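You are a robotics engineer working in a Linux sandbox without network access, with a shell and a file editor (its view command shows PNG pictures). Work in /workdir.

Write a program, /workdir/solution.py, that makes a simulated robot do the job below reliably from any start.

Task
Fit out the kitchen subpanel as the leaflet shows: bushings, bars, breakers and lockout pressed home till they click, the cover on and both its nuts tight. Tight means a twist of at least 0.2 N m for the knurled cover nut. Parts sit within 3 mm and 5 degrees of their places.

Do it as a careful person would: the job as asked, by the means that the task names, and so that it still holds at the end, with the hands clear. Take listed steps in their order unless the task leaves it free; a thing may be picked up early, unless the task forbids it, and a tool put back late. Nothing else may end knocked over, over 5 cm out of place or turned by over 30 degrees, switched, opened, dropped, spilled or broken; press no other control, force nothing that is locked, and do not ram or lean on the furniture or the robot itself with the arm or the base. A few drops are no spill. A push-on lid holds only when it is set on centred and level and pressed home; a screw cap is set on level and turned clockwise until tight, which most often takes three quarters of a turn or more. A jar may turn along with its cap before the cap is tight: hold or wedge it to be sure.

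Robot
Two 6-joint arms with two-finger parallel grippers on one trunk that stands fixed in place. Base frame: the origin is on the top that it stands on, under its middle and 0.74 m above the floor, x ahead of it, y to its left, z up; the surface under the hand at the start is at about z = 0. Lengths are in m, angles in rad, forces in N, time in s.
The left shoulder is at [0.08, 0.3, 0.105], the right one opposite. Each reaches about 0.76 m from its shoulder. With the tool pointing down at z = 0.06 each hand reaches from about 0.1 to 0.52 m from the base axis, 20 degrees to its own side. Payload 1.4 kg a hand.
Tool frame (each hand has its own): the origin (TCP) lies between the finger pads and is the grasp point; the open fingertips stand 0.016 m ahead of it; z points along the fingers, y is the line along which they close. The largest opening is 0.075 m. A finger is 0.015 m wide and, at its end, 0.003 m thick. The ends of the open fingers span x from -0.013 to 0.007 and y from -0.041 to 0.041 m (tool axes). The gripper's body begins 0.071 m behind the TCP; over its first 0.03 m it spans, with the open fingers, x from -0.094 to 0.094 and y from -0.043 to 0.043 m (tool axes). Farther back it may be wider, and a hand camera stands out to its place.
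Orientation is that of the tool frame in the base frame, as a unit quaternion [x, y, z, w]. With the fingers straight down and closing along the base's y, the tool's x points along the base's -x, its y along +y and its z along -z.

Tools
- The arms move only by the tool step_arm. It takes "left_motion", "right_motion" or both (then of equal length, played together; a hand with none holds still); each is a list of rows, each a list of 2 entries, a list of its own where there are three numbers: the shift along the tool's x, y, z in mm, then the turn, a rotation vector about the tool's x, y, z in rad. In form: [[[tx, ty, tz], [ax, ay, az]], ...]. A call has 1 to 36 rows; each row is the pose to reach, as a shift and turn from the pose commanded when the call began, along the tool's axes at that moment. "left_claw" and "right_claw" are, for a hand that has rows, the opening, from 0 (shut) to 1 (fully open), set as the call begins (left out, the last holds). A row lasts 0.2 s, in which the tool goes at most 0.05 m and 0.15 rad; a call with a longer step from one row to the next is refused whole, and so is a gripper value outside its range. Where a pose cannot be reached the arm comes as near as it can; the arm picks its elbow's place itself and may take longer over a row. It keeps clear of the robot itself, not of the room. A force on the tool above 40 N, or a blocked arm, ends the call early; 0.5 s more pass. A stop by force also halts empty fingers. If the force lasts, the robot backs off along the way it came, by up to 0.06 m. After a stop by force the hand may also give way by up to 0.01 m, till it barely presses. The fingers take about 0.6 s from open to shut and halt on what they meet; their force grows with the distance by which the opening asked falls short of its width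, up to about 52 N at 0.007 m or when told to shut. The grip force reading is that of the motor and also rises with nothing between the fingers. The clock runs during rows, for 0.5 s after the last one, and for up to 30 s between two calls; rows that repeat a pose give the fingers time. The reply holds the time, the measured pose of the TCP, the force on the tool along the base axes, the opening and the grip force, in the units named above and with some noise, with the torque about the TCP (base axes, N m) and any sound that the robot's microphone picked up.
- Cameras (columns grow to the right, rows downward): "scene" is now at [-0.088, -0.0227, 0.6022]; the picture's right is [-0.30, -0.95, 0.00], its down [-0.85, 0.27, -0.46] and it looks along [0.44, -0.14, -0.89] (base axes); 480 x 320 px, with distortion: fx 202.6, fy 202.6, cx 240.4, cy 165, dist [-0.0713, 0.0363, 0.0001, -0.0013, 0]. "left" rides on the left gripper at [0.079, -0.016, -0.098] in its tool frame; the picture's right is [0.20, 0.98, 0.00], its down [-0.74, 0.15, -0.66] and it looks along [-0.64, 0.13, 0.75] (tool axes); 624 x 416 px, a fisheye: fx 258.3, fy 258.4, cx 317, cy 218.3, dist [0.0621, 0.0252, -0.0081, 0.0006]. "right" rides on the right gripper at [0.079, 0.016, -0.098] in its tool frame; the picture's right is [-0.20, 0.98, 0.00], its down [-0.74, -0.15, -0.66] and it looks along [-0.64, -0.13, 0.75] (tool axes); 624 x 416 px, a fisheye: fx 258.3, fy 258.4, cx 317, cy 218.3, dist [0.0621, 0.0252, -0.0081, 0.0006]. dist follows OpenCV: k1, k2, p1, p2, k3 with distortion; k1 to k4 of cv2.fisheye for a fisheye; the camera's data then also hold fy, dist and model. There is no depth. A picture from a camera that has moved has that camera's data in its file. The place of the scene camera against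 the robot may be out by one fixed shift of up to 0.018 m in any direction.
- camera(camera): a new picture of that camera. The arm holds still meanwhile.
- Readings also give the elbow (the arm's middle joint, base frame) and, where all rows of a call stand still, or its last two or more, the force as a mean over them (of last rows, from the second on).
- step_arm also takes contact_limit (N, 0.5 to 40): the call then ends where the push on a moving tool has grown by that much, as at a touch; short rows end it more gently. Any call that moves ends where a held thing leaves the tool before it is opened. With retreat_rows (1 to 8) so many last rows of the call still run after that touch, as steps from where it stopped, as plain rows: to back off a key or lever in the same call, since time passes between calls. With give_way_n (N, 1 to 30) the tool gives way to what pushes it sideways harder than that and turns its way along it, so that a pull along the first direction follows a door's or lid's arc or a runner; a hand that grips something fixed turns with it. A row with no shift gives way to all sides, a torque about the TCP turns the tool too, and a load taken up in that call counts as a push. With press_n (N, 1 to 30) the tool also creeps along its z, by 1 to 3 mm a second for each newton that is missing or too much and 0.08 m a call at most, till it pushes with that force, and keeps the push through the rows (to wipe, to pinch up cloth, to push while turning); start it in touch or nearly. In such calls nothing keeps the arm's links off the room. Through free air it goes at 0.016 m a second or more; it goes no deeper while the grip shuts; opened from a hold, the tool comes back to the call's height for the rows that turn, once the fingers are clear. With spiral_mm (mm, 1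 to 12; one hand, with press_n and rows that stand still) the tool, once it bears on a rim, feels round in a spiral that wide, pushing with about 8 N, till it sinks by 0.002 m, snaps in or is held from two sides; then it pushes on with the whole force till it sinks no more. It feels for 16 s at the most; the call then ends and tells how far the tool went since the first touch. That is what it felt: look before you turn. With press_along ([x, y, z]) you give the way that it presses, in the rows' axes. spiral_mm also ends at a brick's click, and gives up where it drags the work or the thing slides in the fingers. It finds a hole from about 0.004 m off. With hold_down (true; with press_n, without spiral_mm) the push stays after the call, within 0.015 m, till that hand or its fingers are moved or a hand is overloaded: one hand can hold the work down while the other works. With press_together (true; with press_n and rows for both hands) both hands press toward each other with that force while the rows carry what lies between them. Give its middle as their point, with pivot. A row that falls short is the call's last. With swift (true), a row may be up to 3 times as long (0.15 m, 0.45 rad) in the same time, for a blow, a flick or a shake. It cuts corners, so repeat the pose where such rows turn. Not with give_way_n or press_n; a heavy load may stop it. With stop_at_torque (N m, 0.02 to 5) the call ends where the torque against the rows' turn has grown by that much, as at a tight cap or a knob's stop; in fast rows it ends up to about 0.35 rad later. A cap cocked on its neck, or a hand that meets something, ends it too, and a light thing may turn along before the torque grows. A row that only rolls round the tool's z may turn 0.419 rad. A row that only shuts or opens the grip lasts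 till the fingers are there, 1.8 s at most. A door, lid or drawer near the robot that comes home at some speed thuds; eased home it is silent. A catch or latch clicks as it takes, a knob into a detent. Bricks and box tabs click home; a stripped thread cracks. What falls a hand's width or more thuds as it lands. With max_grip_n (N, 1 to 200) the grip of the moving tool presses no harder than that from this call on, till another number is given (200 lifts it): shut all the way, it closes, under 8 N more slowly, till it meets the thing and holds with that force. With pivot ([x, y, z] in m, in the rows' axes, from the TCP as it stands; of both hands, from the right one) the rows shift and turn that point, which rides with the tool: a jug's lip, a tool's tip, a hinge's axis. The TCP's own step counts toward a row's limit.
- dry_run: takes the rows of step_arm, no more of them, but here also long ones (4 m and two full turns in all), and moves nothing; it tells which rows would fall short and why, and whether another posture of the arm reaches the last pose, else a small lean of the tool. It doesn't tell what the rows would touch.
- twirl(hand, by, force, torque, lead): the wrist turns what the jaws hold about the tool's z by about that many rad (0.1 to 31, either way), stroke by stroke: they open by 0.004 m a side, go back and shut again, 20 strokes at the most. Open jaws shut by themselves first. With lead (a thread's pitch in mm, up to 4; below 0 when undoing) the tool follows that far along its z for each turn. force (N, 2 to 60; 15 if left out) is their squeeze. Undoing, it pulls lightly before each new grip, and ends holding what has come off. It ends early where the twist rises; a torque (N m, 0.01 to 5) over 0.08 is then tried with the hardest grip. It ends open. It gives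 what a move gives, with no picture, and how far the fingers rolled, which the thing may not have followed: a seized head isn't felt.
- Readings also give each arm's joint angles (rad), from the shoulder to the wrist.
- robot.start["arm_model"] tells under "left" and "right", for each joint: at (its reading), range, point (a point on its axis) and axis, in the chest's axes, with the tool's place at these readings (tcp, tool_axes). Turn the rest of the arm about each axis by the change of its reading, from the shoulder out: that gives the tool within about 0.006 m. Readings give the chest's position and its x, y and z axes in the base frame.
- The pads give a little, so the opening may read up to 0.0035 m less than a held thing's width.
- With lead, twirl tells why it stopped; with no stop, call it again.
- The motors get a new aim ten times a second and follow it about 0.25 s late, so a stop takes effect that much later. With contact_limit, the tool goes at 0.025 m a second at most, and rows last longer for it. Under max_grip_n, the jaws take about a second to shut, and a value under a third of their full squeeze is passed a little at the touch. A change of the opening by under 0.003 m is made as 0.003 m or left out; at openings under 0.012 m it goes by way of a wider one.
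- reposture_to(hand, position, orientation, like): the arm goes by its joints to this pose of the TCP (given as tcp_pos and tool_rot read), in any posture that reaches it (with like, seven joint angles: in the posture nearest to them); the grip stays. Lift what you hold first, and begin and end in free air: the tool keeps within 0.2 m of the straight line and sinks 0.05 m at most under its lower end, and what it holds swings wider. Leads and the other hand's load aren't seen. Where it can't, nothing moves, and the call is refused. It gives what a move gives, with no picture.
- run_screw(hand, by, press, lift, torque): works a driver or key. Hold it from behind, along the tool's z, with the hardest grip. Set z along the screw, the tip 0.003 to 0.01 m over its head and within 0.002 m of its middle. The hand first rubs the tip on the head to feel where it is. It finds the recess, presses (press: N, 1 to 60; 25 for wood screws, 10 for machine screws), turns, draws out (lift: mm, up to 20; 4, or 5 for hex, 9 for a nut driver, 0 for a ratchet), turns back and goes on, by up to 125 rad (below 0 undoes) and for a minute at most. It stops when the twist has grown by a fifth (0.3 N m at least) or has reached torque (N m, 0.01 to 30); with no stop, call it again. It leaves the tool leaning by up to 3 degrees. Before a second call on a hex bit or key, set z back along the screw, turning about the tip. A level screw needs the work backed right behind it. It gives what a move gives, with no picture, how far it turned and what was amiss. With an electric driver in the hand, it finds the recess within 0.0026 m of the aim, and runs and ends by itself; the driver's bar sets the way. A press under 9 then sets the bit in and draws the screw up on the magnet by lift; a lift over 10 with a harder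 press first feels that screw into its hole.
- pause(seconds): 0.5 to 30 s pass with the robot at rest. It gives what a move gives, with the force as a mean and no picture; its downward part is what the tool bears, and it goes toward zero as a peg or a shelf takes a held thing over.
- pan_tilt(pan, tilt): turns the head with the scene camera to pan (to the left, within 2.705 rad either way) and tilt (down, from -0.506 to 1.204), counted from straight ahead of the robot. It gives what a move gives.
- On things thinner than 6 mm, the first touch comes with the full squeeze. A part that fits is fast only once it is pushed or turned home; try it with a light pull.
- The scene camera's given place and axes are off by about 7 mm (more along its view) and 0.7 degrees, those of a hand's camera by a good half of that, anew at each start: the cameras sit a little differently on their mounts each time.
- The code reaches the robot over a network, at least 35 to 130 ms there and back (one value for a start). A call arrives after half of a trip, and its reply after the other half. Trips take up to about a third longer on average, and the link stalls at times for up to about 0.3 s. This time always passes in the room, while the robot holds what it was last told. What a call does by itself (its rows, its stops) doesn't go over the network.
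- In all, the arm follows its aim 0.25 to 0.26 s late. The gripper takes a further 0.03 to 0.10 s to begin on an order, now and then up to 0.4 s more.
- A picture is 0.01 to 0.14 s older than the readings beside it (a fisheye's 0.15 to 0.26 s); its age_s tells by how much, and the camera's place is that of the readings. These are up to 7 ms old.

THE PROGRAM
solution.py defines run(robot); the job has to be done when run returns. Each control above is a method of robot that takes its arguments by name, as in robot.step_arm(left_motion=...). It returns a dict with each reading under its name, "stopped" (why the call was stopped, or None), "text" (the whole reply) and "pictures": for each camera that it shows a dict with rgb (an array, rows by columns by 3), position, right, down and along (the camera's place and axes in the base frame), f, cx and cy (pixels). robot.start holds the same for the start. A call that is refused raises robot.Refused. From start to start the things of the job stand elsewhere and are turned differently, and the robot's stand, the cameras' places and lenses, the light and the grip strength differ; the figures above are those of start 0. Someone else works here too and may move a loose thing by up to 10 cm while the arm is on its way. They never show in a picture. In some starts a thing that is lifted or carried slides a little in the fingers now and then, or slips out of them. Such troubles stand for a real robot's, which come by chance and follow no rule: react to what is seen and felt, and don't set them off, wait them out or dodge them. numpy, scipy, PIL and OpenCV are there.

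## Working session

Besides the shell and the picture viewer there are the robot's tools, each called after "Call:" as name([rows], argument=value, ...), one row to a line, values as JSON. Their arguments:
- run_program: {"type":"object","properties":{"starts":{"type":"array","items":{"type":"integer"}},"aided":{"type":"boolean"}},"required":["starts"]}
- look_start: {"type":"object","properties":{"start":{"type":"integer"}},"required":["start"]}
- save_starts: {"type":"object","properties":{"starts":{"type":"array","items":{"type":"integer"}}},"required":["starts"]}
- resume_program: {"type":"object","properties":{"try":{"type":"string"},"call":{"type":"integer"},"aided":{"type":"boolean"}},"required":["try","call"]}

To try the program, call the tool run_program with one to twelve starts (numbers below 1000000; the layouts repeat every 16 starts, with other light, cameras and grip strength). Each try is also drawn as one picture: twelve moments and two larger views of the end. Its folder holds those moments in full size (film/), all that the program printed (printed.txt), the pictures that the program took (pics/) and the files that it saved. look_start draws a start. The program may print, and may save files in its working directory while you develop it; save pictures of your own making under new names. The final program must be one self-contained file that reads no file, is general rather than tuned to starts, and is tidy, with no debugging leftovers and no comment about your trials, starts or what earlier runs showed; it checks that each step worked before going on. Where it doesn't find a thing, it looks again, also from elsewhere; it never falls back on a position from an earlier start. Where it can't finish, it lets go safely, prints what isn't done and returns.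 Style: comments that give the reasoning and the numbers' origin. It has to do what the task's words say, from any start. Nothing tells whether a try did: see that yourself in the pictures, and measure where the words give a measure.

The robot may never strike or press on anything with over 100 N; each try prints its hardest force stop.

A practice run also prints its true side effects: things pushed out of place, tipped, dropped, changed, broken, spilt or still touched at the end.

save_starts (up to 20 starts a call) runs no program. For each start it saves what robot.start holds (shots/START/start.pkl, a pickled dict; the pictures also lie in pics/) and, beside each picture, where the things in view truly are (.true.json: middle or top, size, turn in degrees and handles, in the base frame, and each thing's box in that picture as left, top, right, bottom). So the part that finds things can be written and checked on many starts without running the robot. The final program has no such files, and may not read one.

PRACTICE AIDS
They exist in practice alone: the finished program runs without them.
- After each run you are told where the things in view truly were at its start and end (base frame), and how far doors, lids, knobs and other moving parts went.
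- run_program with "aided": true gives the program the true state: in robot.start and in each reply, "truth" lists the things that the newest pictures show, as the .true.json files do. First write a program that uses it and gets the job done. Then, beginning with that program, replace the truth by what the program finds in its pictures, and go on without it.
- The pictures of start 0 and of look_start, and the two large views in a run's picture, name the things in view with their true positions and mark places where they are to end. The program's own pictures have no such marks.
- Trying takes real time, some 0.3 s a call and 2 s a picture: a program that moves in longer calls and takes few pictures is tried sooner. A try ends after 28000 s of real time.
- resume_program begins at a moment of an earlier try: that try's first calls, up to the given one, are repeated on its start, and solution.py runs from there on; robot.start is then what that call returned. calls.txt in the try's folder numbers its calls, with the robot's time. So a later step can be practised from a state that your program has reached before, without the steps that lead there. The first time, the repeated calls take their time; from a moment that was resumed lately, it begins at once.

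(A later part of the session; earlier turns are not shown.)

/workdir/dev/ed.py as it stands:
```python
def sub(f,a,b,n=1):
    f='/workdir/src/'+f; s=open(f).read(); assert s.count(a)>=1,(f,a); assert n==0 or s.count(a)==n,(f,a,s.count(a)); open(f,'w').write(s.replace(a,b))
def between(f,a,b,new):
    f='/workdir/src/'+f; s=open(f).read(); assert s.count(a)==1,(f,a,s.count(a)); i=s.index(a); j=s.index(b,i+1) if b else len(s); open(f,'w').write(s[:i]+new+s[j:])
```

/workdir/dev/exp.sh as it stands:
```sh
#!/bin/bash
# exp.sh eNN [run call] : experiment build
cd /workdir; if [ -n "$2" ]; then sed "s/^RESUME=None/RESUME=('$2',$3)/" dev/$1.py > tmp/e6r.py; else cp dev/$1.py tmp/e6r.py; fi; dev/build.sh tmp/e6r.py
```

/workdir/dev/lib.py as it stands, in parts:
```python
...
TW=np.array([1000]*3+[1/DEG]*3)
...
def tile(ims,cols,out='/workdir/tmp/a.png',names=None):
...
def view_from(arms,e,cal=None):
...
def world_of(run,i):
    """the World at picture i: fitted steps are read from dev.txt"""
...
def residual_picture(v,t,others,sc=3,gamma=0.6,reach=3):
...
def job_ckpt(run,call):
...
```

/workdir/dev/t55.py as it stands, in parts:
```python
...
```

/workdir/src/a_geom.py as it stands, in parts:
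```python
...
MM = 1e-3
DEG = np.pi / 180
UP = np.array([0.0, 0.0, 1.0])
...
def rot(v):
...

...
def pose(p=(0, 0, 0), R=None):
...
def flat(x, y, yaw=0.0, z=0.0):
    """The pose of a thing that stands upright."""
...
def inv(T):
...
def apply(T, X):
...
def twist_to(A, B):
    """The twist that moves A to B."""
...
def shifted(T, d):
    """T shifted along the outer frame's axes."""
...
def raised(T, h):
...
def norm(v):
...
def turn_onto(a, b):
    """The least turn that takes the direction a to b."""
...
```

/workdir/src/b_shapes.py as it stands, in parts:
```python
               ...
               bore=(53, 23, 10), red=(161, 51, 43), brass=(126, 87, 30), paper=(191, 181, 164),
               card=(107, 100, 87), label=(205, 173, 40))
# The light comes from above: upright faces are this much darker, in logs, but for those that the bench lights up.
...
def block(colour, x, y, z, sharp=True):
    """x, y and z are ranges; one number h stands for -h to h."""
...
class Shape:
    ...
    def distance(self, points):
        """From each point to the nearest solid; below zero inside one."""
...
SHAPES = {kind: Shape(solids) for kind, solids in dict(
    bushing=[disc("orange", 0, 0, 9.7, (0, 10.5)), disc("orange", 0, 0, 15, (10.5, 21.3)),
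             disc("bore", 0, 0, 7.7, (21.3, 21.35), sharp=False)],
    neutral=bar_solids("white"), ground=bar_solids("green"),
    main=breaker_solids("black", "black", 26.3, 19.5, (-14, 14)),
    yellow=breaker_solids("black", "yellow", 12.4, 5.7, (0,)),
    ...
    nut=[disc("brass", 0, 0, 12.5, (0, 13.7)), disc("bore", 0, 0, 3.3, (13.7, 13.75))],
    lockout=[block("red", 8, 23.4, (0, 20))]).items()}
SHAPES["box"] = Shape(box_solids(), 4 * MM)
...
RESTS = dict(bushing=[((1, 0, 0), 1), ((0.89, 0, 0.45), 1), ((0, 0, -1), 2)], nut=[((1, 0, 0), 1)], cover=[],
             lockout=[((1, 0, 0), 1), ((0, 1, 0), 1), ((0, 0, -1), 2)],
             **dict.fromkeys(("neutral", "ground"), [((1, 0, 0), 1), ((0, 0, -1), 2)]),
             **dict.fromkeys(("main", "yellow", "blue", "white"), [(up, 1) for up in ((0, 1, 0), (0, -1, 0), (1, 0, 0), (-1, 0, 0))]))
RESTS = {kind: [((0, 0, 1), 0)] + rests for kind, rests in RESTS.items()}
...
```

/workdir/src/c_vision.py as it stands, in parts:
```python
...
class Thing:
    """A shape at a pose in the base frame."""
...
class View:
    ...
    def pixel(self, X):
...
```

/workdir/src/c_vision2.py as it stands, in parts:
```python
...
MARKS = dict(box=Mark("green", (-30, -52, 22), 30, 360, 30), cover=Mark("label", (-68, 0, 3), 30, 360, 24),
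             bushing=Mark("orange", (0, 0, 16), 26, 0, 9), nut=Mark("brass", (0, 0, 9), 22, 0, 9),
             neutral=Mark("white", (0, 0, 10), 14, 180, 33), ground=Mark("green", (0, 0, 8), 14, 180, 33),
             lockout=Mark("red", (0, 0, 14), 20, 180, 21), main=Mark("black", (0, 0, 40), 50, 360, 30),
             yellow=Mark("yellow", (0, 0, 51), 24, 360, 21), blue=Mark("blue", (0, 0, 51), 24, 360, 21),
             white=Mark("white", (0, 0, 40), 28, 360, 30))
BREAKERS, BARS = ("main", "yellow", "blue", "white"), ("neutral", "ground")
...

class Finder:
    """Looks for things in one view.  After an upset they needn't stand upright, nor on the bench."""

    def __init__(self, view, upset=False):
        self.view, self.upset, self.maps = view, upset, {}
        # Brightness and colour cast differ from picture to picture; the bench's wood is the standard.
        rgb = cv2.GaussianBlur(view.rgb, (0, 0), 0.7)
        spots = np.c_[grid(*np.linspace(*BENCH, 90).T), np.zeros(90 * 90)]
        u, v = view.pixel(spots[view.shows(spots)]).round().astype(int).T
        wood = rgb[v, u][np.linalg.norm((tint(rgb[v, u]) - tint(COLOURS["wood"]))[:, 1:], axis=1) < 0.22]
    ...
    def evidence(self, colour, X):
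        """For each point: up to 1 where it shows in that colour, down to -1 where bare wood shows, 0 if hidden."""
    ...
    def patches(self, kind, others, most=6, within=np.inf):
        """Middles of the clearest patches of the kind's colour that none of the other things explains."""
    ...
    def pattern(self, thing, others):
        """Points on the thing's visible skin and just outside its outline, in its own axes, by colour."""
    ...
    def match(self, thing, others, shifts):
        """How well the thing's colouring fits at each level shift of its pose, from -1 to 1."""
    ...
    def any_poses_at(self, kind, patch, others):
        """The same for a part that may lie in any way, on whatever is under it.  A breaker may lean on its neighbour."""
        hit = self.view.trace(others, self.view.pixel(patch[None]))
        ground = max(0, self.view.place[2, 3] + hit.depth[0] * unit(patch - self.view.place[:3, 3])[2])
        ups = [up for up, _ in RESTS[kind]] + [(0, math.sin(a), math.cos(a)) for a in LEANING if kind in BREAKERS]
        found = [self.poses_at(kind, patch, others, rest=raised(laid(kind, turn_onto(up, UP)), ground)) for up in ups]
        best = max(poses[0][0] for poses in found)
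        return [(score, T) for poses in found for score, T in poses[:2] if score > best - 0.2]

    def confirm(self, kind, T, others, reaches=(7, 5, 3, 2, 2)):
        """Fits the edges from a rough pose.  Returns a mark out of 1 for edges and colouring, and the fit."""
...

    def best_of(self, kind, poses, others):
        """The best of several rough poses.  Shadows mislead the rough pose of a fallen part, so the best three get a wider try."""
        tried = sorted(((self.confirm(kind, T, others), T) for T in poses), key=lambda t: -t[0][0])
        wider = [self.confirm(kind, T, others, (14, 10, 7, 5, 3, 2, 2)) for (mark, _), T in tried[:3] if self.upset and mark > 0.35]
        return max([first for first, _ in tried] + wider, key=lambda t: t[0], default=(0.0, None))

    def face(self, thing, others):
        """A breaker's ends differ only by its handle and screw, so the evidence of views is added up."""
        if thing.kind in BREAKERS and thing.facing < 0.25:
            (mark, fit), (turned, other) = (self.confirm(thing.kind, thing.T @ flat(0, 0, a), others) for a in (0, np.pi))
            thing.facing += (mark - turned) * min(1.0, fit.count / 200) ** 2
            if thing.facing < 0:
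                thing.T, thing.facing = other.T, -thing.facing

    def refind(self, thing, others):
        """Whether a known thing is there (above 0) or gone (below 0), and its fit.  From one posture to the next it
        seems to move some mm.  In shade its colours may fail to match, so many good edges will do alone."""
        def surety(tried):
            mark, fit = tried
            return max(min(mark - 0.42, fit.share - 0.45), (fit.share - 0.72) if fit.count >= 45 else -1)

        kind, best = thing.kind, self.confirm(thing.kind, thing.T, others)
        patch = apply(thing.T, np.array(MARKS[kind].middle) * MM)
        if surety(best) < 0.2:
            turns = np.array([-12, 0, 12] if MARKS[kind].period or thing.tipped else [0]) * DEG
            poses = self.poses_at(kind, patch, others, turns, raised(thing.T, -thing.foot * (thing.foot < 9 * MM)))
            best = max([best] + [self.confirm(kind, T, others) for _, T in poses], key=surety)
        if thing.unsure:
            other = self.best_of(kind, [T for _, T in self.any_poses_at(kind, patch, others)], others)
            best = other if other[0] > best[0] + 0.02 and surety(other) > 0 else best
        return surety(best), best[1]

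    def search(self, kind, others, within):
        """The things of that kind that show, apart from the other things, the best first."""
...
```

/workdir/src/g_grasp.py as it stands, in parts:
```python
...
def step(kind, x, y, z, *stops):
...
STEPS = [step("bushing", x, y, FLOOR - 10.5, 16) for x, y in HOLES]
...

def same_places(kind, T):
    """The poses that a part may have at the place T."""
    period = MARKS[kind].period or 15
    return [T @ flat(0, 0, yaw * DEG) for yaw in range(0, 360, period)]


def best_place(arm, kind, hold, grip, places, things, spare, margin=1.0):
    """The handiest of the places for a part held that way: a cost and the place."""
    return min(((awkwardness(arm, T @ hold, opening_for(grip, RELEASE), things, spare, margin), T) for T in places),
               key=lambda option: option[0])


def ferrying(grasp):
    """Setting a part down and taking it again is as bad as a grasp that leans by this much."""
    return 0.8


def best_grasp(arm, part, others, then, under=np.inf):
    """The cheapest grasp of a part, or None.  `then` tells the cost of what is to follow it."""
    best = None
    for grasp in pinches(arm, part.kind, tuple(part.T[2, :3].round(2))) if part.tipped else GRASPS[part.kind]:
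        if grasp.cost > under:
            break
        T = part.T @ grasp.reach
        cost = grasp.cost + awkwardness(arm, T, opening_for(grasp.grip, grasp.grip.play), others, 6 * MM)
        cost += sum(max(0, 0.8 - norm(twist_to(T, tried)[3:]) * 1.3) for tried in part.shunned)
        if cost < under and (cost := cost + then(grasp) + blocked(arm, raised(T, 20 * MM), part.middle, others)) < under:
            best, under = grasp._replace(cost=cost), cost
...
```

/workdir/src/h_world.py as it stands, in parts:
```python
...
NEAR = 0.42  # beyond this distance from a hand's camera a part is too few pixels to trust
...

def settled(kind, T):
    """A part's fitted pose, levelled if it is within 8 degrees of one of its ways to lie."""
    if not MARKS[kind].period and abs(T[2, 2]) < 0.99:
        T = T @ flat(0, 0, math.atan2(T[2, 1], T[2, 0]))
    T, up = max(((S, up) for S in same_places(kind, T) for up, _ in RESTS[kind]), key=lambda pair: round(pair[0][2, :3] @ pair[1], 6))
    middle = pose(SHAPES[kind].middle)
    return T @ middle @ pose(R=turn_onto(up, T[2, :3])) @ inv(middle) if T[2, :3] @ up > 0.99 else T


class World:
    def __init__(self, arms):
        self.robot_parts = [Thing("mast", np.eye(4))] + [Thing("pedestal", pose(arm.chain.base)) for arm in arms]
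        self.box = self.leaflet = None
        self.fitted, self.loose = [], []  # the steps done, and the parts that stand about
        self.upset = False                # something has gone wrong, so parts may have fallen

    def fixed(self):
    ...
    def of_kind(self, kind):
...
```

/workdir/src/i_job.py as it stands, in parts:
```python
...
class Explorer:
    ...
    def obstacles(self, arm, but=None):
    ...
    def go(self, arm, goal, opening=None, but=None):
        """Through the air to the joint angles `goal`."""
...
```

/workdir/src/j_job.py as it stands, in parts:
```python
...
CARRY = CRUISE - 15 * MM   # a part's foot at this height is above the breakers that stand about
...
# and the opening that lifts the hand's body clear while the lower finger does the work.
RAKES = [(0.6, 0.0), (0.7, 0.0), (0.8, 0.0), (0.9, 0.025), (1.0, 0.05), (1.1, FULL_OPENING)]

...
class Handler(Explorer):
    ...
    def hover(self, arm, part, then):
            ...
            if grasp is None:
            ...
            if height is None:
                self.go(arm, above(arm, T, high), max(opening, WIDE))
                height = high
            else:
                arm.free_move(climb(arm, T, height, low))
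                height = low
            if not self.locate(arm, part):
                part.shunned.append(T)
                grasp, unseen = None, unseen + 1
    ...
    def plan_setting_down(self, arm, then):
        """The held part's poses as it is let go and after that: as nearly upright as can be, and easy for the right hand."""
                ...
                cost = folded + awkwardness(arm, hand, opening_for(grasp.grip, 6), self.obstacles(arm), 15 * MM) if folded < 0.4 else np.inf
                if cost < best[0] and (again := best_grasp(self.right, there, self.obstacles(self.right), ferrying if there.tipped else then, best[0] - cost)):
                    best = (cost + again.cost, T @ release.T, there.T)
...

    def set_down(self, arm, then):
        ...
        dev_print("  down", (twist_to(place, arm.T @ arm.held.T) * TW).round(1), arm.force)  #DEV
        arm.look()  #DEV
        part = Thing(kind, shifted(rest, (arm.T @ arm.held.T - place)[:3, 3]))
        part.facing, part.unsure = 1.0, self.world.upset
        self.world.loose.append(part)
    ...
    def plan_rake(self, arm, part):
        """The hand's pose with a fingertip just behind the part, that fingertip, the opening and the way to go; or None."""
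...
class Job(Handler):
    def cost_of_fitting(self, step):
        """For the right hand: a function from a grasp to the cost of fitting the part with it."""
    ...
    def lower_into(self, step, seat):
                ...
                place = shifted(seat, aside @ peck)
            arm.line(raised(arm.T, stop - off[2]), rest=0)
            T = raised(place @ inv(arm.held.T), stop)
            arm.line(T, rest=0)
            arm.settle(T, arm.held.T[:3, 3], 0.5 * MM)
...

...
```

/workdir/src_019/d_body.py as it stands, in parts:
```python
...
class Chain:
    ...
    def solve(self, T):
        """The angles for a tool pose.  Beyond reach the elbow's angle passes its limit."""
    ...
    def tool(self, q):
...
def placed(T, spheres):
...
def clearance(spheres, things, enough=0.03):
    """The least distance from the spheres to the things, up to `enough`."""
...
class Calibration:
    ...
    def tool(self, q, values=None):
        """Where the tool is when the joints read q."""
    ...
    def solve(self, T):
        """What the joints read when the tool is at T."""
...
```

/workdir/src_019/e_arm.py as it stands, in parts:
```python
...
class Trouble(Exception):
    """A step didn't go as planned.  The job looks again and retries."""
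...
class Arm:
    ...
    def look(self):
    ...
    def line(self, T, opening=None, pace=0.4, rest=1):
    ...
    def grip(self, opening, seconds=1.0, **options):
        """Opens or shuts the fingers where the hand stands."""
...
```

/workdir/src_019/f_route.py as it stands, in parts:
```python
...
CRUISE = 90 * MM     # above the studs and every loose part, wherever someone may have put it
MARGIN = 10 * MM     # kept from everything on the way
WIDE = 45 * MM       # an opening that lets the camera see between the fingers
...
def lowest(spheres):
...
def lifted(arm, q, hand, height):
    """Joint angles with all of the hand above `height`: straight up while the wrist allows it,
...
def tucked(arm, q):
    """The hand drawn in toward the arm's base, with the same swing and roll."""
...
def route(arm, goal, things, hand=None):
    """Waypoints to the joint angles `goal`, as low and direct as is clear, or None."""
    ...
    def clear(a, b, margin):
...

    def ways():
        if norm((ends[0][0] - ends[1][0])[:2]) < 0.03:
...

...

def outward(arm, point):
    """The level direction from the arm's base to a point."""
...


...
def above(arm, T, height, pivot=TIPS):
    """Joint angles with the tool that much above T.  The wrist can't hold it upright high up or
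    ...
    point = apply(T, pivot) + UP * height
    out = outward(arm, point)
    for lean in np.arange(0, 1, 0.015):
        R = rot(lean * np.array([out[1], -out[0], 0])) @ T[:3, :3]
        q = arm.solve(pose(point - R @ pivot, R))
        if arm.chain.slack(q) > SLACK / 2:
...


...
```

View /workdir/tmp/a.png

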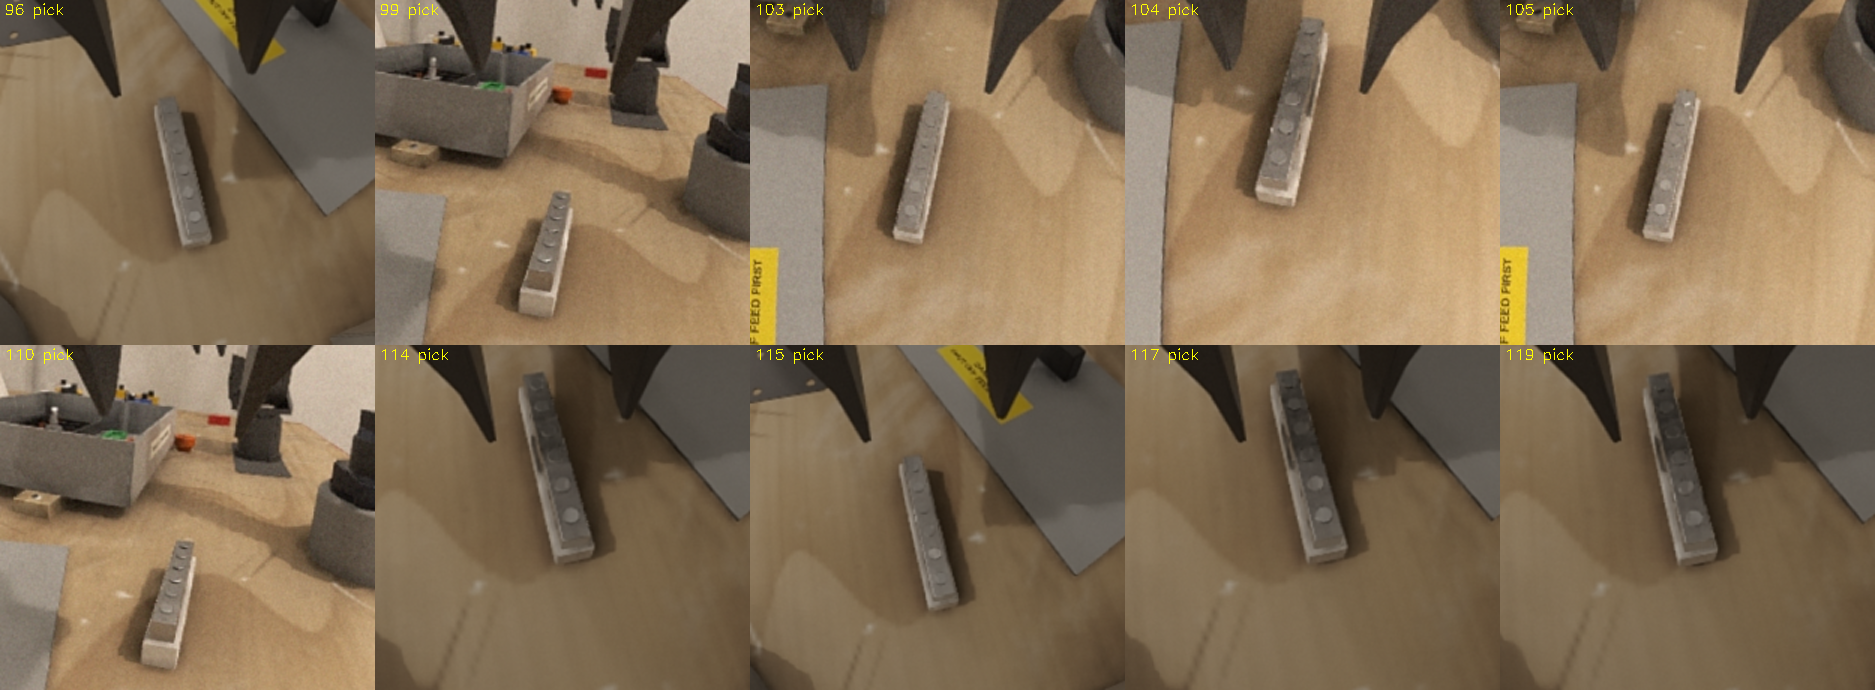

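```bash
cd /workdir/dev && python - <<'E'
from ed import *
# shapes
sub('b_shapes.py','''card=(107, 100, 87), label=(205, 173, 40))''','''card=(107, 100, 87), label=(205, 173, 40), hollow=(46, 9, 6))''',1)
sub('b_shapes.py','''lockout=[block("red", 8, 23.4, (0, 20))])''','''lockout=[block("red", 8, 23.4, (0, 20)), block("hollow", 4.8, 20.2, (-0.02, 0.6))])''',1)
# priors
between('h_world.py','def settled(','class World','')
sub('c_vision2.py','''class Finder:
''','''def same_places(kind, T):
    """The poses that a part may have at the place T."""
    period = MARKS[kind].period or 15
    return [T @ flat(0, 0, yaw * DEG) for yaw in range(0, 360, period)]


def nearest_rest(kind, T):
    """The pose T in the axes that suit its nearest way to lie, and that way's entry in RESTS."""
    places = same_places(kind, T) if MARKS[kind].period else [T @ flat(0, 0, math.atan2(T[2, 1], T[2, 0]) * (abs(T[2, 2]) < 0.99))]
    return max(((S, *rest) for S in places for rest in RESTS[kind]), key=lambda option: round(option[0][2, :3] @ option[1], 6))


def settled(kind, T):
    """A part's fitted pose, levelled if it is within 8 degrees of one of its ways to lie."""
    (T, up, _), middle = nearest_rest(kind, T), pose(SHAPES[kind].middle)
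    return T @ middle @ pose(R=turn_onto(up, T[2, :3])) @ inv(middle) if T[2, :3] @ up > 0.99 else T


def doubt(kind, T, others):
    """What to take off a pose's mark: most parts land upright, and none stays aslant with nothing to lean on."""
    T, up, turns = nearest_rest(kind, T)
    skin = apply(T, SHAPES[kind].points)
    return 0.05 * turns + 0.15 * (T[2, :3] @ up < 0.97 and clearance(np.c_[skin, np.zeros(len(skin))], others) > 4 * MM)


class Finder:
''',1)
between('g_grasp.py','def same_places(','def best_place(','')
between('c_vision2.py','    def best_of(','    def face(','''    def best_of(self, kind, poses, others):
        """The best of several rough poses.  Shadows mislead the rough pose of a fallen part, so the best three get a wider try."""
        tried = sorted(((self.confirm(kind, T, others), T) for T in poses), key=lambda t: -t[0][0])
        wider = [self.confirm(kind, T, others, (14, 10, 7, 5, 3, 2, 2)) for (mark, _), T in tried[:3] if self.upset and mark > 0.35]
        return max([first for first, _ in tried] + wider, key=lambda t: t[0] - doubt(kind, t[1].T, others), default=(0.0, None))

''')
sub('c_vision2.py','''            best = other if other[0] > best[0] + 0.02 and surety(other) > 0 else best
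''','''            gain = other[0] - doubt(kind, other[1].T, others) - best[0] + doubt(kind, best[1].T, others)
            best = other if gain > 0.02 and surety(other) > 0 else best
''',1)
sub('c_vision2.py','''if score > best - 0.2]''','''if score > best - 0.3]''',1)
sub('j_job.py','part.facing, part.unsure = 1.0, self.world.upset','part.facing, part.unsure = 1.0, not grip.yaws',1)
# above
sub('f_route.py','''    out = outward(arm, point)
    for lean in np.arange(0, 1, 0.015):
        R = rot(lean * np.array([out[1], -out[0], 0])) @ T[:3, :3]
''','''    swing = arm.solve(T)[0]
    for lean in np.arange(0, 1, 0.015):
        R = rot(lean * np.array([math.sin(swing), -math.cos(swing), 0])) @ T[:3, :3]
''',1)
between('f_route.py','    def ways():','def outward(','''    def ways(a, b):
        if norm((ends[0][0] - ends[1][0])[:2]) < 0.03:
            yield [start, start, goal]
        for height in CRUISE + np.array([0, 0.025, 0.06, 0.11]):
            up, down = lifted(arm, a, hand, height), lifted(arm, b, hand, height)
            rise, sink = [start] + [a] * (a is not start) + [up], [down, b, goal]
            middle = (up + down) / 2
            sags = lowest(placed(arm.calibration.tool(middle), hand)) < height - 0.008
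            yield rise + [lifted(arm, middle, hand, height)] * int(sags) + sink
            inward = [lifted(arm, tucked(arm, q), hand, height) for q in (up, down)]
            for via in (inward[:1], inward[1:], inward):
                yield rise + via + sink

    def sidesteps(q):
        return (arm.solve(shifted(arm.calibration.tool(q), rot(UP * turn * DEG) @ (0.04, 0, 0.01))) for turn in range(0, 360, 45))

    # In a tight spot the first leg goes unchecked, as straight up is the way that the hand came down.
    # Under something that juts out, a step aside comes first or last.
    tries = [(MARGIN, 0, start, goal), (0.4 * MARGIN, 0, start, goal), (0.4 * MARGIN, 1, start, goal)]
    for margin, first, *pair in itertools.chain(tries, ((0.4 * MARGIN, 0, q, goal) for q in sidesteps(start)),
                                                ((0.4 * MARGIN, 0, start, q) for q in sidesteps(goal))):
        for way in ways(*pair):
            if all(clear(a, b, margin) for a, b in zip(way[first:], way[first + 1:])):
                return [b for a, b in zip(way, way[1:]) if np.abs(b - a).max() > 1e-4] or [goal]
    return None


''')
sub('j_job.py','''RAKES = [(0.6, 0.0),''','''RAKES = [(0.0, 0.0), (0.3, 0.0), (0.6, 0.0),''',1)
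sub('j_job.py','''                self.go(arm, above(arm, T, high), max(opening, WIDE))
                height = high
''','''                try:
                    self.go(arm, above(arm, T, high), max(opening, WIDE))
                except Trouble:
                    part.shunned.append(T)
                    raise
                height = high
''',1)
sub('j_job.py','''                if cost < best[0] and (again''','''                if cost < best[0] and above(arm, hand, CARRY, arm.held.middle) is not None \\
                        and (again''',1)
sub('j_job.py','''            arm.look()  #DEV
            if step.kind in BARS and tipped:''','''            if off[2] > stop - 1.5 * MM:
                raise Trouble(f"the {step.kind} meets something too soon")
            arm.look()  #DEV
            if step.kind in BARS and tipped:''',1)
E
grep -h "lowered" ../runs/01[3-9]*/dev.txt | awk '{print}' | python -c "
import sys,re
z=[float(re.findall(r'\) \[(.*?)\]',l)[0].split()[2]) for l in sys.stdin]; print(sorted(z)[-25:])"
cat > t57.py <<'E'
from t55 import *
job=job_ckpt('024_start101',568); arm=job.right; stp=STEPS[11]
place,rest=job.plan_setting_down(arm,job.cost_of_fitting(stp)); print(route(arm,above(arm,place@inv(arm.held.T),CARRY,arm.held.middle),job.obstacles(arm)))
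job=job_ckpt('024_start106',815); arm=job.right; stp=STEPS[13]; t=time.time()
print(route(arm,above(arm,job.world.box.T@stp.seat@inv(arm.held.T),0.034,arm.held.T[:3,3]),job.obstacles(arm)),time.time()-t)
import re
n=[int(l.split('ckpt')[1].split()[0]) for l in open('/workdir/runs/024_start106/dev.txt') if 'ckpt' in l and 440<int(re.match(r'\[(\d+)',l).group(1))<485]; print(n)
job=job_ckpt('024_start106',n[0]); p=job.world.of_kind('bushing')[0]; print(p.T[:3,3])
for arm in job.arms: t=time.time(); print(job.plan_rake(arm,p),time.time()-t)
for y in np.arange(-0.26,-0.34,-0.01): print(round(y,2),''.join('#' if min(t.distance(np.array([[x+0.01,y,0.01]]))[0] for t in job.world.fixed())<0.014 else 'R' if best_grasp(job.right,Thing('bushing',flat(x+0.01,y,0)),job.obstacles(job.right,p),ferrying) else '.' for x in np.arange(0.12,0.21,0.01)))
E
python t57.py
```

```text
  set down at [ 0.217 -0.405  0.002] up [ 0.   -0.18  0.98] 0.41 [-1.32  1.12 -1.9  -0.08  0.67 -0.49]
[array([-0.089,  1.136, -1.063,  0.136, -0.289, -0.832]), array([-0.702,  1.493, -1.438, -0.057,  0.187, -0.668]), array([-1.314,  1.852, -1.894, -0.17 ,  0.663, -0.503]), array([-1.314,  1.632, -1.894, -0.17 ,  0.663, -0.503])]
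[array([ 1.107,  0.875, -0.739,  0.188,  0.302,  0.678]), array([ 1.107,  0.852, -0.62 ,  0.092,  0.302,  0.678]), array([ 0.495,  1.716, -1.729,  0.172,  0.383,  1.011])] 1.9170291423797607
[239, 248, 250]
[ 0.184 -0.296  0.007]
None 4.691334009170532
None 1.993915319442749
-0.26 .....####
-0.27 .....####
-0.28 .....####
-0.29 .....####
-0.3 ...RRRRRR
-0.31 ..RRRRRRR
-0.32 ..RRRRRRR
-0.33 ..RRRRRRR
-0.34 .RRRRRRRRTraceback (most recent call last):
  File "<string>", line 3, in <module>
    z=[float(re.findall(r'\) \[(.*?)\]',l)[0].split()[2]) for l in sys.stdin]; print(sorted(z)[-25:])
             ~~~~~~~~~~~~~~~~~~~~~~~~~~~~~^^^
IndexError: list index out of range
```

```bash
cd /workdir/dev && python - <<'E'
from ed import *
sub('j_job.py','if off[2] > stop - 1.5 * MM:','if off[2] > stop - 0.5 * MM:',1)
sub('j_job.py','''            arm.line(raised(arm.T, stop - off[2]), rest=0)
            T = raised(place @ inv(arm.held.T), stop)
''','''            height = max(stop, off[2] + 3.5 * MM)
            arm.line(raised(arm.T, height - off[2]), rest=0)
            T = raised(place @ inv(arm.held.T), height)
''',1)
E
cat > t58.py <<'E'
from lib import *
run='024_start106'; log,arms,fitted=world_of(run,0)
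for i in (278,283,284,288,293,294,296,301,305,309,310,315,316):
    e=log[i]; v=view_from(arms,e); things=[Thing(k,T) for k,T in e['things']]; f=Finder(v,True); o=[t for t in things if t.kind!='lockout']
    found=f.search('lockout',o,NEAR); out={}
    for p in f.patches('lockout',o,within=NEAR)[:1]:
      for s,T in f.any_poses_at('lockout',p,o):
        m,fit=f.confirm('lockout',T,o); k=tuple(np.abs(nearest_rest('lockout',fit.T)[1][:2]).tolist())+(nearest_rest('lockout',fit.T)[1][2],)
        if m>out.get(k,(0,))[0]: out[k]=(round(float(m),2),round(fit.share,2),fit.count)
    print(i,[settled('lockout',p.T)[2,:3].round(1) for p in found],out)
E
python t58.py; python t9.py 1 10 | cut -c1-300
```

```text
278 [array([-0.,  0.,  1.])] {(0, 0, 1): (0.96, 0.98, 64), (1, 0, 0): (0.66, 0.65, 55), (0, 1, 0): (0.6, 0.56, 48)}
283 [array([-0., -0.,  1.])] {(0, 0, 1): (0.94, 0.96, 64), (1, 0, 0): (0.66, 0.66, 55), (0, 1, 0): (0.77, 0.74, 63)}
284 [array([-0.,  0.,  1.])] {(0, 0, 1): (0.86, 0.82, 74), (1, 0, 0): (0.54, 0.54, 81), (0, 1, 0): (0.69, 0.68, 63)}
288 [] {(0, 0, 1): (0.96, 0.98, 44), (1, 0, 0): (0.66, 0.64, 48)}
293 [] {(0, 1, 0): (0.9, 0.92, 31)}
294 [] {(0, 1, 0): (0.88, 0.9, 36)}
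296 [array([-0.,  1.,  0.])] {(0, 0, 1): (0.54, 0.57, 79), (1, 0, 0): (0.6, 0.64, 72), (0, 1, 0): (0.48, 0.51, 68), (0, 0, -1): (0.46, 0.49, 109)}
301 [array([-0.,  0.,  1.])] {(0, 0, 1): (0.87, 0.85, 66), (1, 0, 0): (0.6, 0.53, 70), (0, 1, 0): (0.68, 0.66, 63)}
305 [] {(0, 0, 1): (0.96, 1.0, 44), (1, 0, 0): (0.68, 0.69, 48), (0, 1, 0): (0.44, 0.49, 33)}
309 [] {(0, 1, 0): (0.94, 0.97, 29)}
310 [] {(0, 1, 0): (0.88, 0.9, 29)}
315 [array([-0., -0.,  1.])] {(0, 0, 1): (0.75, 0.92, 66), (1, 0, 0): (0.37, 0.42, 65), (0, 0, -1): (0.74, 0.76, 138)}
316 [array([-0.,  0.,  1.])] {(0, 0, 1): (0.74, 0.91, 66), (1, 0, 0): (0.45, 0.55, 75), (0, 0, -1): (0.65, 0.66, 132)}
1 bus bus bus bus:.3/.0 neu:.5/.2 gro:L:.2/.0 mai yel blu whi:.2/.0 yel yel blu cov:.3/.0 nut:L:.4/.0 nut:L:.6/.0 32
10 bus bus bus bus:.1/.0 neu:.2/.1 gro:L mai yel blu whi:.1/.0 yel yel blu cov:.4/.0 nut:L nut2 44
```

```bash
cd /workdir/dev && cat > t59.py <<'E'
from lib import *
run='024_start106'; log,arms,fitted=world_of(run,0); ims=[]
for i in (315,316,336,337):
    e=log[i]; v=view_from(arms,e); things=[Thing(k,T) for k,T in e['things']]; f=Finder(v,True); o=[t for t in things if t.kind!='lockout']
    for p in f.search('lockout',o,NEAR)[:1]:
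        T=p.T if p.T[2,2]<0 else p.T@pose((0,0,0.02),rot((np.pi,0,0))); m,fit=f.confirm('lockout',T,o); t=Thing('lockout',fit.T)
        skin,ring=f.pattern(t,o); print(i,round(m,2),round(fit.share,2),{c:(len(P),f.evidence(c,apply(t.T,P)[None]).mean().round(2)) for c,P in skin.items()},(twist_to(T,fit.T)*TW).round(1))
        im=residual_picture(v,t,o,sc=8); u=((np.array(v.lens.size)-v.pixel(t.middle[None])[0])*8).astype(int)
        ims.append(im[u[1]-400:u[1]+400,u[0]-230:u[0]+230])
tile(ims,4)
E
python t59.py
```

```text
315 0.76 0.79 {np.str_('red'): (127, np.float32(0.79)), np.str_('hollow'): (106, np.float32(0.74))} [-1.2  0.5 -0.   2.1  1.4  0.4]
316 0.66 0.67 {np.str_('red'): (126, np.float32(0.8)), np.str_('hollow'): (101, np.float32(0.43))} [-0.7  0.5 -0.   2.3  3.1  0.5]
```

View /workdir/tmp/a.png

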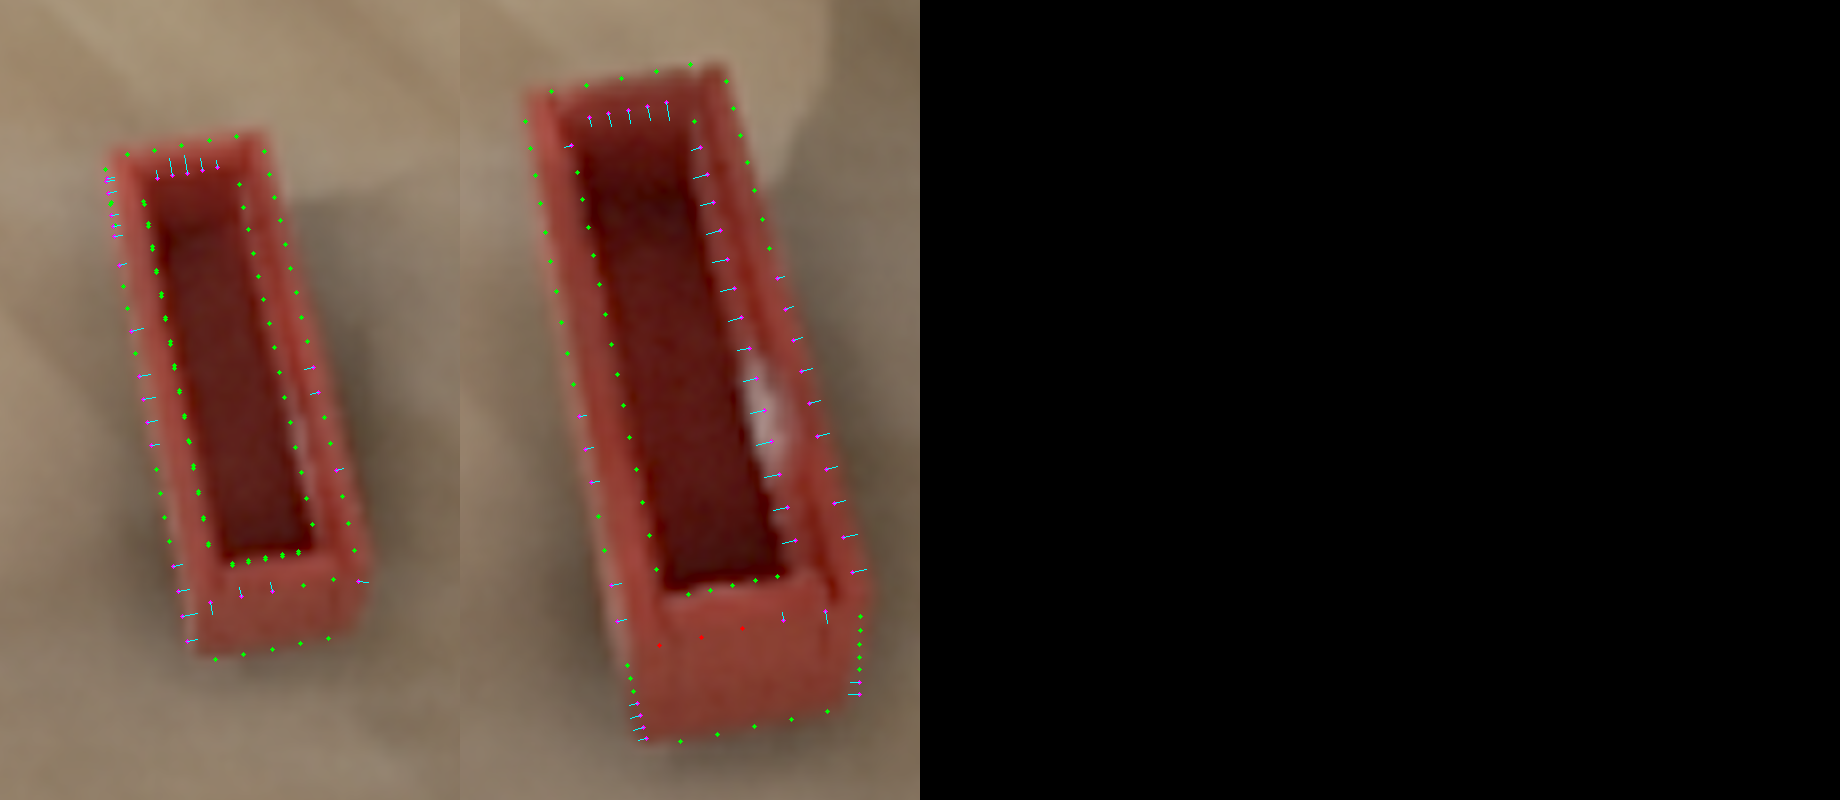

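```bash
cd /workdir/dev && python - <<'E'
from ed import *
sub('b_shapes.py','block("hollow", 4.8, 20.2, (-0.02, 0.6))','block("hollow", 4.2, 19.5, (-0.02, 0), sharp=False)',1)
sub('b_shapes.py','hollow=(46, 9, 6)','hollow=(48, 7, 5)',1)
between('c_vision2.py','def doubt(','class Finder','''def doubt(kind, T, others):
    """What to take off a pose's mark.  Most parts land upright, all but the nearly square lockout,
    and none stays aslant with nothing to lean on."""
    T, up, turns = nearest_rest(kind, T)
    skin = apply(T, SHAPES[kind].points)
    aslant = T[2, :3] @ up < 0.97 and clearance(np.c_[skin, np.zeros(len(skin))], others) > 4 * MM
    return 0.05 * turns * (kind != "lockout") + 0.15 * aslant


''')
E
python t58.py | cut -c1-200; cd ..; dev/exp.sh e13
```

```text
278 [array([-0.,  0.,  1.])] {(0, 0, 1): (0.96, 0.98, 64), (1, 0, 0): (0.66, 0.65, 55), (0, 1, 0): (0.6, 0.56, 48)}
283 [array([-0., -0.,  1.])] {(0, 0, 1): (0.94, 0.96, 64), (1, 0, 0): (0.66, 0.66, 55), (0, 1, 0): (0.77, 0.74, 63)}
284 [array([-0.,  0.,  1.])] {(0, 0, 1): (0.88, 0.86, 73), (1, 0, 0): (0.57, 0.56, 66), (0, 1, 0): (0.69, 0.68, 63)}
288 [] {(0, 0, 1): (0.96, 0.98, 44), (1, 0, 0): (0.66, 0.64, 48)}
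293 [] {(0, 1, 0): (0.9, 0.92, 31)}
294 [] {(0, 1, 0): (0.88, 0.9, 36)}
296 [array([-0.,  1.,  0.]), array([1., 0., 0.])] {(0, 0, 1): (0.54, 0.57, 79), (1, 0, 0): (0.6, 0.64, 72), (0, 1, 0): (0.48, 0.51, 68), (0, 0, -1): (0.52, 0.59, 75)}
301 [array([-0.,  0.,  1.])] {(0, 0, 1): (0.87, 0.85, 66), (1, 0, 0): (0.51, 0.44, 65), (0, 1, 0): (0.68, 0.66, 63)}
305 [] {(0, 0, 1): (0.96, 1.0, 44), (1, 0, 0): (0.67, 0.66, 48), (0, 1, 0): (0.46, 0.52, 31)}
309 [] {(0, 1, 0): (0.94, 0.97, 29)}
310 [] {(0, 1, 0): (0.88, 0.9, 29)}
315 [array([-0. , -0.2, -1. ])] {(0, 0, 1): (0.75, 0.92, 66), (0, 0, -1): (0.87, 0.94, 74)}
316 [array([ 0., -0., -1.])] {(0, 0, 1): (0.74, 0.91, 66), (1, 0, 0): (0.33, 0.69, 75), (0, 0, -1): (0.8, 0.86, 77)}
```

Call:
run_program(starts=[114,115,120,124])

```text
start 114: the program ran to its end; ended at 2895 s after 1668 calls; force stops 7, the hardest at 45 N; side effects: none; picture: runs/025_start114/film.png
truly, at the start (base frame, m): subpanel cover middle [0.315, 0.158, 0.015], turned -81.0 degrees; cable bushing middle [0.197, -0.277, 0.011], turned -120.0 degrees; cable bushing middle [0.182, -0.394, 0.011], turned -117.0 degrees; cable bushing middle [0.221, -0.474, 0.011], turned -79.0 degrees; cable bushing middle [0.15, -0.52, 0.011], turned -103.0 degrees; white neutral bar middle [0.498, 0.04, 0.011], turned -95.0 degrees; green ground bar middle [0.554, 0.035, 0.011], turned -121.0 degrees; wide main breaker middle [0.425, -0.422, 0.034], turned -105.0 degrees; yellow topped breaker middle [0.343, -0.551, 0.034], turned -90.0 degrees; blue topped breaker middle [0.32, -0.422, 0.034], turned -100.0 degrees; white topped breaker middle [0.46, -0.59, 0.034], turned -117.0 degrees; yellow topped breaker middle [0.487, -0.496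, 0.034], turned -104.0 degrees; yellow topped breaker middle [0.358, -0.624, 0.034], turned -91.0 degrees; blue topped breaker middle [0.343, -0.492, 0.034], turned -100.0 degrees; knurled cover nut middle [0.474, -0.07, 0.007], turned -80.0 degrees; knurled cover nut middle [0.582, 0.106, 0.007], turned -76.0 degrees
truly, at the end (base frame, m): subpanel cover middle [0.329, -0.201, 0.077], turned -90.0 degrees; cable bushing middle [0.262, -0.29, 0.018], turned 150.0 degrees; cable bushing middle [0.262, -0.11, 0.018], turned -65.0 degrees; cable bushing middle [0.262, -0.17, 0.018], turned -81.0 degrees; white neutral bar middle [0.554, 0.027, 0.007], turned -114.0 degrees; green ground bar middle [0.578, 0.026, 0.007], turned -114.0 degrees; wide main breaker middle [0.375, -0.116, 0.054], turned -90.0 degrees; yellow topped breaker middle [0.375, -0.158, 0.054], turned -90.0 degrees; blue topped breaker middle [0.375, -0.298, 0.054], turned -89.0 degrees; white topped breaker middle [0.375, -0.214, 0.054], turned -90.0 degrees; yellow topped breaker middle [0.375, -0.27, 0.054], turned -90.0 degrees; yellow topped breaker middle [0.375, -0.242, 0.054], turned -90.0 degrees; blue topped breaker middle [0.375, -0.186, 0.054], turned -90.0 degrees; knurled cover nut middle [0.3, -0.081, 0.072], turned 19.0 degrees; knurled cover nut middle [0.3, -0.319, 0.072], turned 132.0 degrees; handle lockout middle [0.171, -0.118, 0.01], turned 91.0 degrees

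start 115: the program ran to its end; ended at 3325 s after 1389 calls; force stops 1, the hardest at 40 N; side effects: none; picture: runs/025_start115/film.png
truly, at the start (base frame, m): subpanel cover middle [0.279, 0.16, 0.015], turned -79.0 degrees; cable bushing middle [0.199, -0.358, 0.011], turned -83.0 degrees; cable bushing middle [0.172, -0.46, 0.011], turned -80.0 degrees; cable bushing middle [0.241, -0.462, 0.011], turned -70.0 degrees; cable bushing middle [0.17, -0.535, 0.011], turned -72.0 degrees; white neutral bar middle [0.456, -0.031, 0.011], turned -124.0 degrees; green ground bar middle [0.46, 0.202, 0.011], turned -90.0 degrees; wide main breaker middle [0.471, -0.376, 0.034], turned -97.0 degrees; yellow topped breaker middle [0.323, -0.524, 0.034], turned -87.0 degrees; blue topped breaker middle [0.351, -0.394, 0.034], turned -115.0 degrees; white topped breaker middle [0.418, -0.603, 0.034], turned -129.0 degrees; yellow topped breaker middle [0.476, -0.479, 0.034], turned -66.0 degrees; yellow topped breaker middle [0.322, -0.596, 0.034], turned -89.0 degrees; blue topped breaker middle [0.338, -0.449, 0.034], turned -91.0 degrees; knurled cover nut middle [0.554, 0.054, 0.007], turned -120.0 degrees; knurled cover nut middle [0.649, 0.005, 0.007], turned -60.0 degrees
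truly, at the end (base frame, m): subpanel cover middle [0.353, 0.021, 0.061], turned -80.0 degrees; cable bushing middle [0.262, -0.23, 0.018], turned 42.0 degrees; cable bushing middle [0.262, -0.17, 0.018], turned -63.0 degrees; cable bushing middle [0.262, -0.11, 0.018], turned -53.0 degrees; cable bushing middle [0.262, -0.29, 0.018], turned -49.0 degrees; white neutral bar middle [0.3, -0.148, 0.031], turned 90.0 degrees; green ground bar middle [0.3, -0.252, 0.031], turned 90.0 degrees; wide main breaker middle [0.521, -0.191, 0.031], turned -86.0 degrees; yellow topped breaker middle [0.375, -0.242, 0.054], turned -90.0 degrees; blue topped breaker middle [0.375, -0.298, 0.054], turned -90.0 degrees; white topped breaker middle [0.375, -0.214, 0.054], turned -90.0 degrees; yellow topped breaker middle [0.375, -0.27, 0.054], turned -89.0 degrees; yellow topped breaker middle [0.375, -0.158, 0.054], turned -90.0 degrees; blue topped breaker middle [0.375, -0.186, 0.054], turned -90.0 degrees; knurled cover nut middle [0.554, 0.054, 0.007], turned -120.0 degrees; knurled cover nut middle [0.649, 0.005, 0.007], turned -60.0 degrees

start 120: the program ran to its end; ended at 1532 s after 828 calls; force stops 0; side effects: none; picture: runs/025_start120/film.png
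truly, at the start (base frame, m): subpanel cover middle [0.274, 0.17, 0.015], turned -100.0 degrees; cable bushing middle [0.333, -0.38, 0.011], turned -69.0 degrees; cable bushing middle [0.166, -0.358, 0.011], turned -105.0 degrees; cable bushing middle [0.238, -0.46, 0.011], turned -80.0 degrees; cable bushing middle [0.209, -0.567, 0.011], turned -98.0 degrees; white neutral bar middle [0.511, 0.04, 0.011], turned -89.0 degrees; green ground bar middle [0.565, 0.031, 0.011], turned -120.0 degrees; wide main breaker middle [0.428, -0.432, 0.034], turned -84.0 degrees; yellow topped breaker middle [0.323, -0.527, 0.034], turned -86.0 degrees; blue topped breaker middle [0.334, -0.427, 0.034], turned -91.0 degrees; white topped breaker middle [0.457, -0.56, 0.034], turned -81.0 degrees; yellow topped breaker middle [0.53, -0.509, 0.034], turned -95.0 degrees; yellow topped breaker middle [0.337, -0.639, 0.034], turned -105.0 degrees; blue topped breaker middle [0.319, -0.472, 0.034], turned -89.0 degrees; knurled cover nut middle [0.506, -0.057, 0.007], turned -76.0 degrees; knurled cover nut middle [0.599, 0.125, 0.007], turned -76.0 degrees
truly, at the end (base frame, m): subpanel cover middle [0.274, 0.17, 0.015], turned -100.0 degrees; cable bushing middle [0.262, -0.23, 0.018], turned -97.0 degrees; cable bushing middle [0.262, -0.17, 0.018], turned -58.0 degrees; cable bushing middle [0.262, -0.11, 0.018], turned -52.0 degrees; cable bushing middle [0.291, -0.785, 0.014], turned -151.0 degrees; white neutral bar middle [0.3, -0.148, 0.031], turned -90.0 degrees; green ground bar middle [0.3, -0.252, 0.031], turned -89.0 degrees; wide main breaker middle [0.375, -0.116, 0.054], turned -90.0 degrees; yellow topped breaker middle [0.375, -0.158, 0.054], turned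 -90.0 degrees; blue topped breaker middle [0.379, -0.281, 0.044], turned -128.0 degrees; white topped breaker middle [0.455, -0.558, 0.034], turned -81.0 degrees; yellow topped breaker middle [0.53, -0.509, 0.034], turned -95.0 degrees; yellow topped breaker middle [0.383, -0.592, 0.013], turned -70.0 degrees; blue topped breaker middle [0.375, -0.186, 0.054], turned -89.0 degrees; knurled cover nut middle [0.506, -0.057, 0.007], turned -76.0 degrees; knurled cover nut middle [0.599, 0.125, 0.007], turned -76.0 degrees
The right arm didn't get clear: the way is out of reach.
The right arm didn't get clear: the way is out of reach.
The right arm didn't get clear: the way is out of reach.

start 124: the program ran to its end; ended at 628 s after 265 calls; force stops 4, the hardest at 55 N; side effects: none; picture: runs/025_start124/film.png
truly, at the start (base frame, m): subpanel cover middle [0.273, 0.156, 0.015], turned -92.0 degrees; cable bushing middle [0.212, -0.356, 0.011], turned -84.0 degrees; cable bushing middle [0.167, -0.427, 0.011], turned -66.0 degrees; cable bushing middle [0.121, -0.5, 0.011], turned -59.0 degrees; cable bushing middle [0.297, -0.642, 0.011], turned -66.0 degrees; white neutral bar middle [0.428, 0.112, 0.011], turned -74.0 degrees; green ground bar middle [0.448, 0.22, 0.011], turned -57.0 degrees; wide main breaker middle [0.434, -0.409, 0.034], turned -96.0 degrees; yellow topped breaker middle [0.325, -0.534, 0.034], turned -101.0 degrees; blue topped breaker middle [0.335, -0.421, 0.034], turned -74.0 degrees; white topped breaker middle [0.513, -0.577, 0.034], turned -76.0 degrees; yellow topped breaker middle [0.444, -0.49, 0.034], turned -98.0 degrees; yellow topped breaker middle [0.356, -0.59, 0.034], turned -92.0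 degrees; blue topped breaker middle [0.336, -0.484, 0.034], turned -87.0 degrees; knurled cover nut middle [0.432, 0.025, 0.007], turned -81.0 degrees; knurled cover nut middle [0.677, 0.02, 0.007], turned -124.0 degrees
truly, at the end (base frame, m): subpanel cover middle [0.273, 0.156, 0.015], turned -92.0 degrees; cable bushing middle [0.212, -0.356, 0.011], turned -84.0 degrees; cable bushing middle [0.158, -0.131, 0.011], turned -154.0 degrees; cable bushing middle [0.262, -0.17, 0.018], turned 19.0 degrees; cable bushing middle [0.262, -0.11, 0.018], turned -52.0 degrees; white neutral bar middle [0.428, 0.112, 0.011], turned -74.0 degrees; green ground bar middle [0.448, 0.22, 0.011], turned -57.0 degrees; wide main breaker middle [0.429, -0.439, 0.034], turned -96.0 degrees; yellow topped breaker middle [0.325, -0.534, 0.034], turned -101.0 degrees; blue topped breaker middle [0.335, -0.421, 0.034], turned -74.0 degrees; white topped breaker middle [0.513, -0.577, 0.034], turned -76.0 degrees; yellow topped breaker middle [0.444, -0.49, 0.034], turned -98.0 degrees; yellow topped breaker middle [0.356, -0.59, 0.034], turned -92.0 degrees; blue topped breaker middle [0.336, -0.484, 0.034], turned -87.0 degrees; knurled cover nut middle [0.432, 0.025, 0.007], turned -81.0 degrees; knurled cover nut middle [0.677, 0.02, 0.007], turned -124.0 degrees
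```

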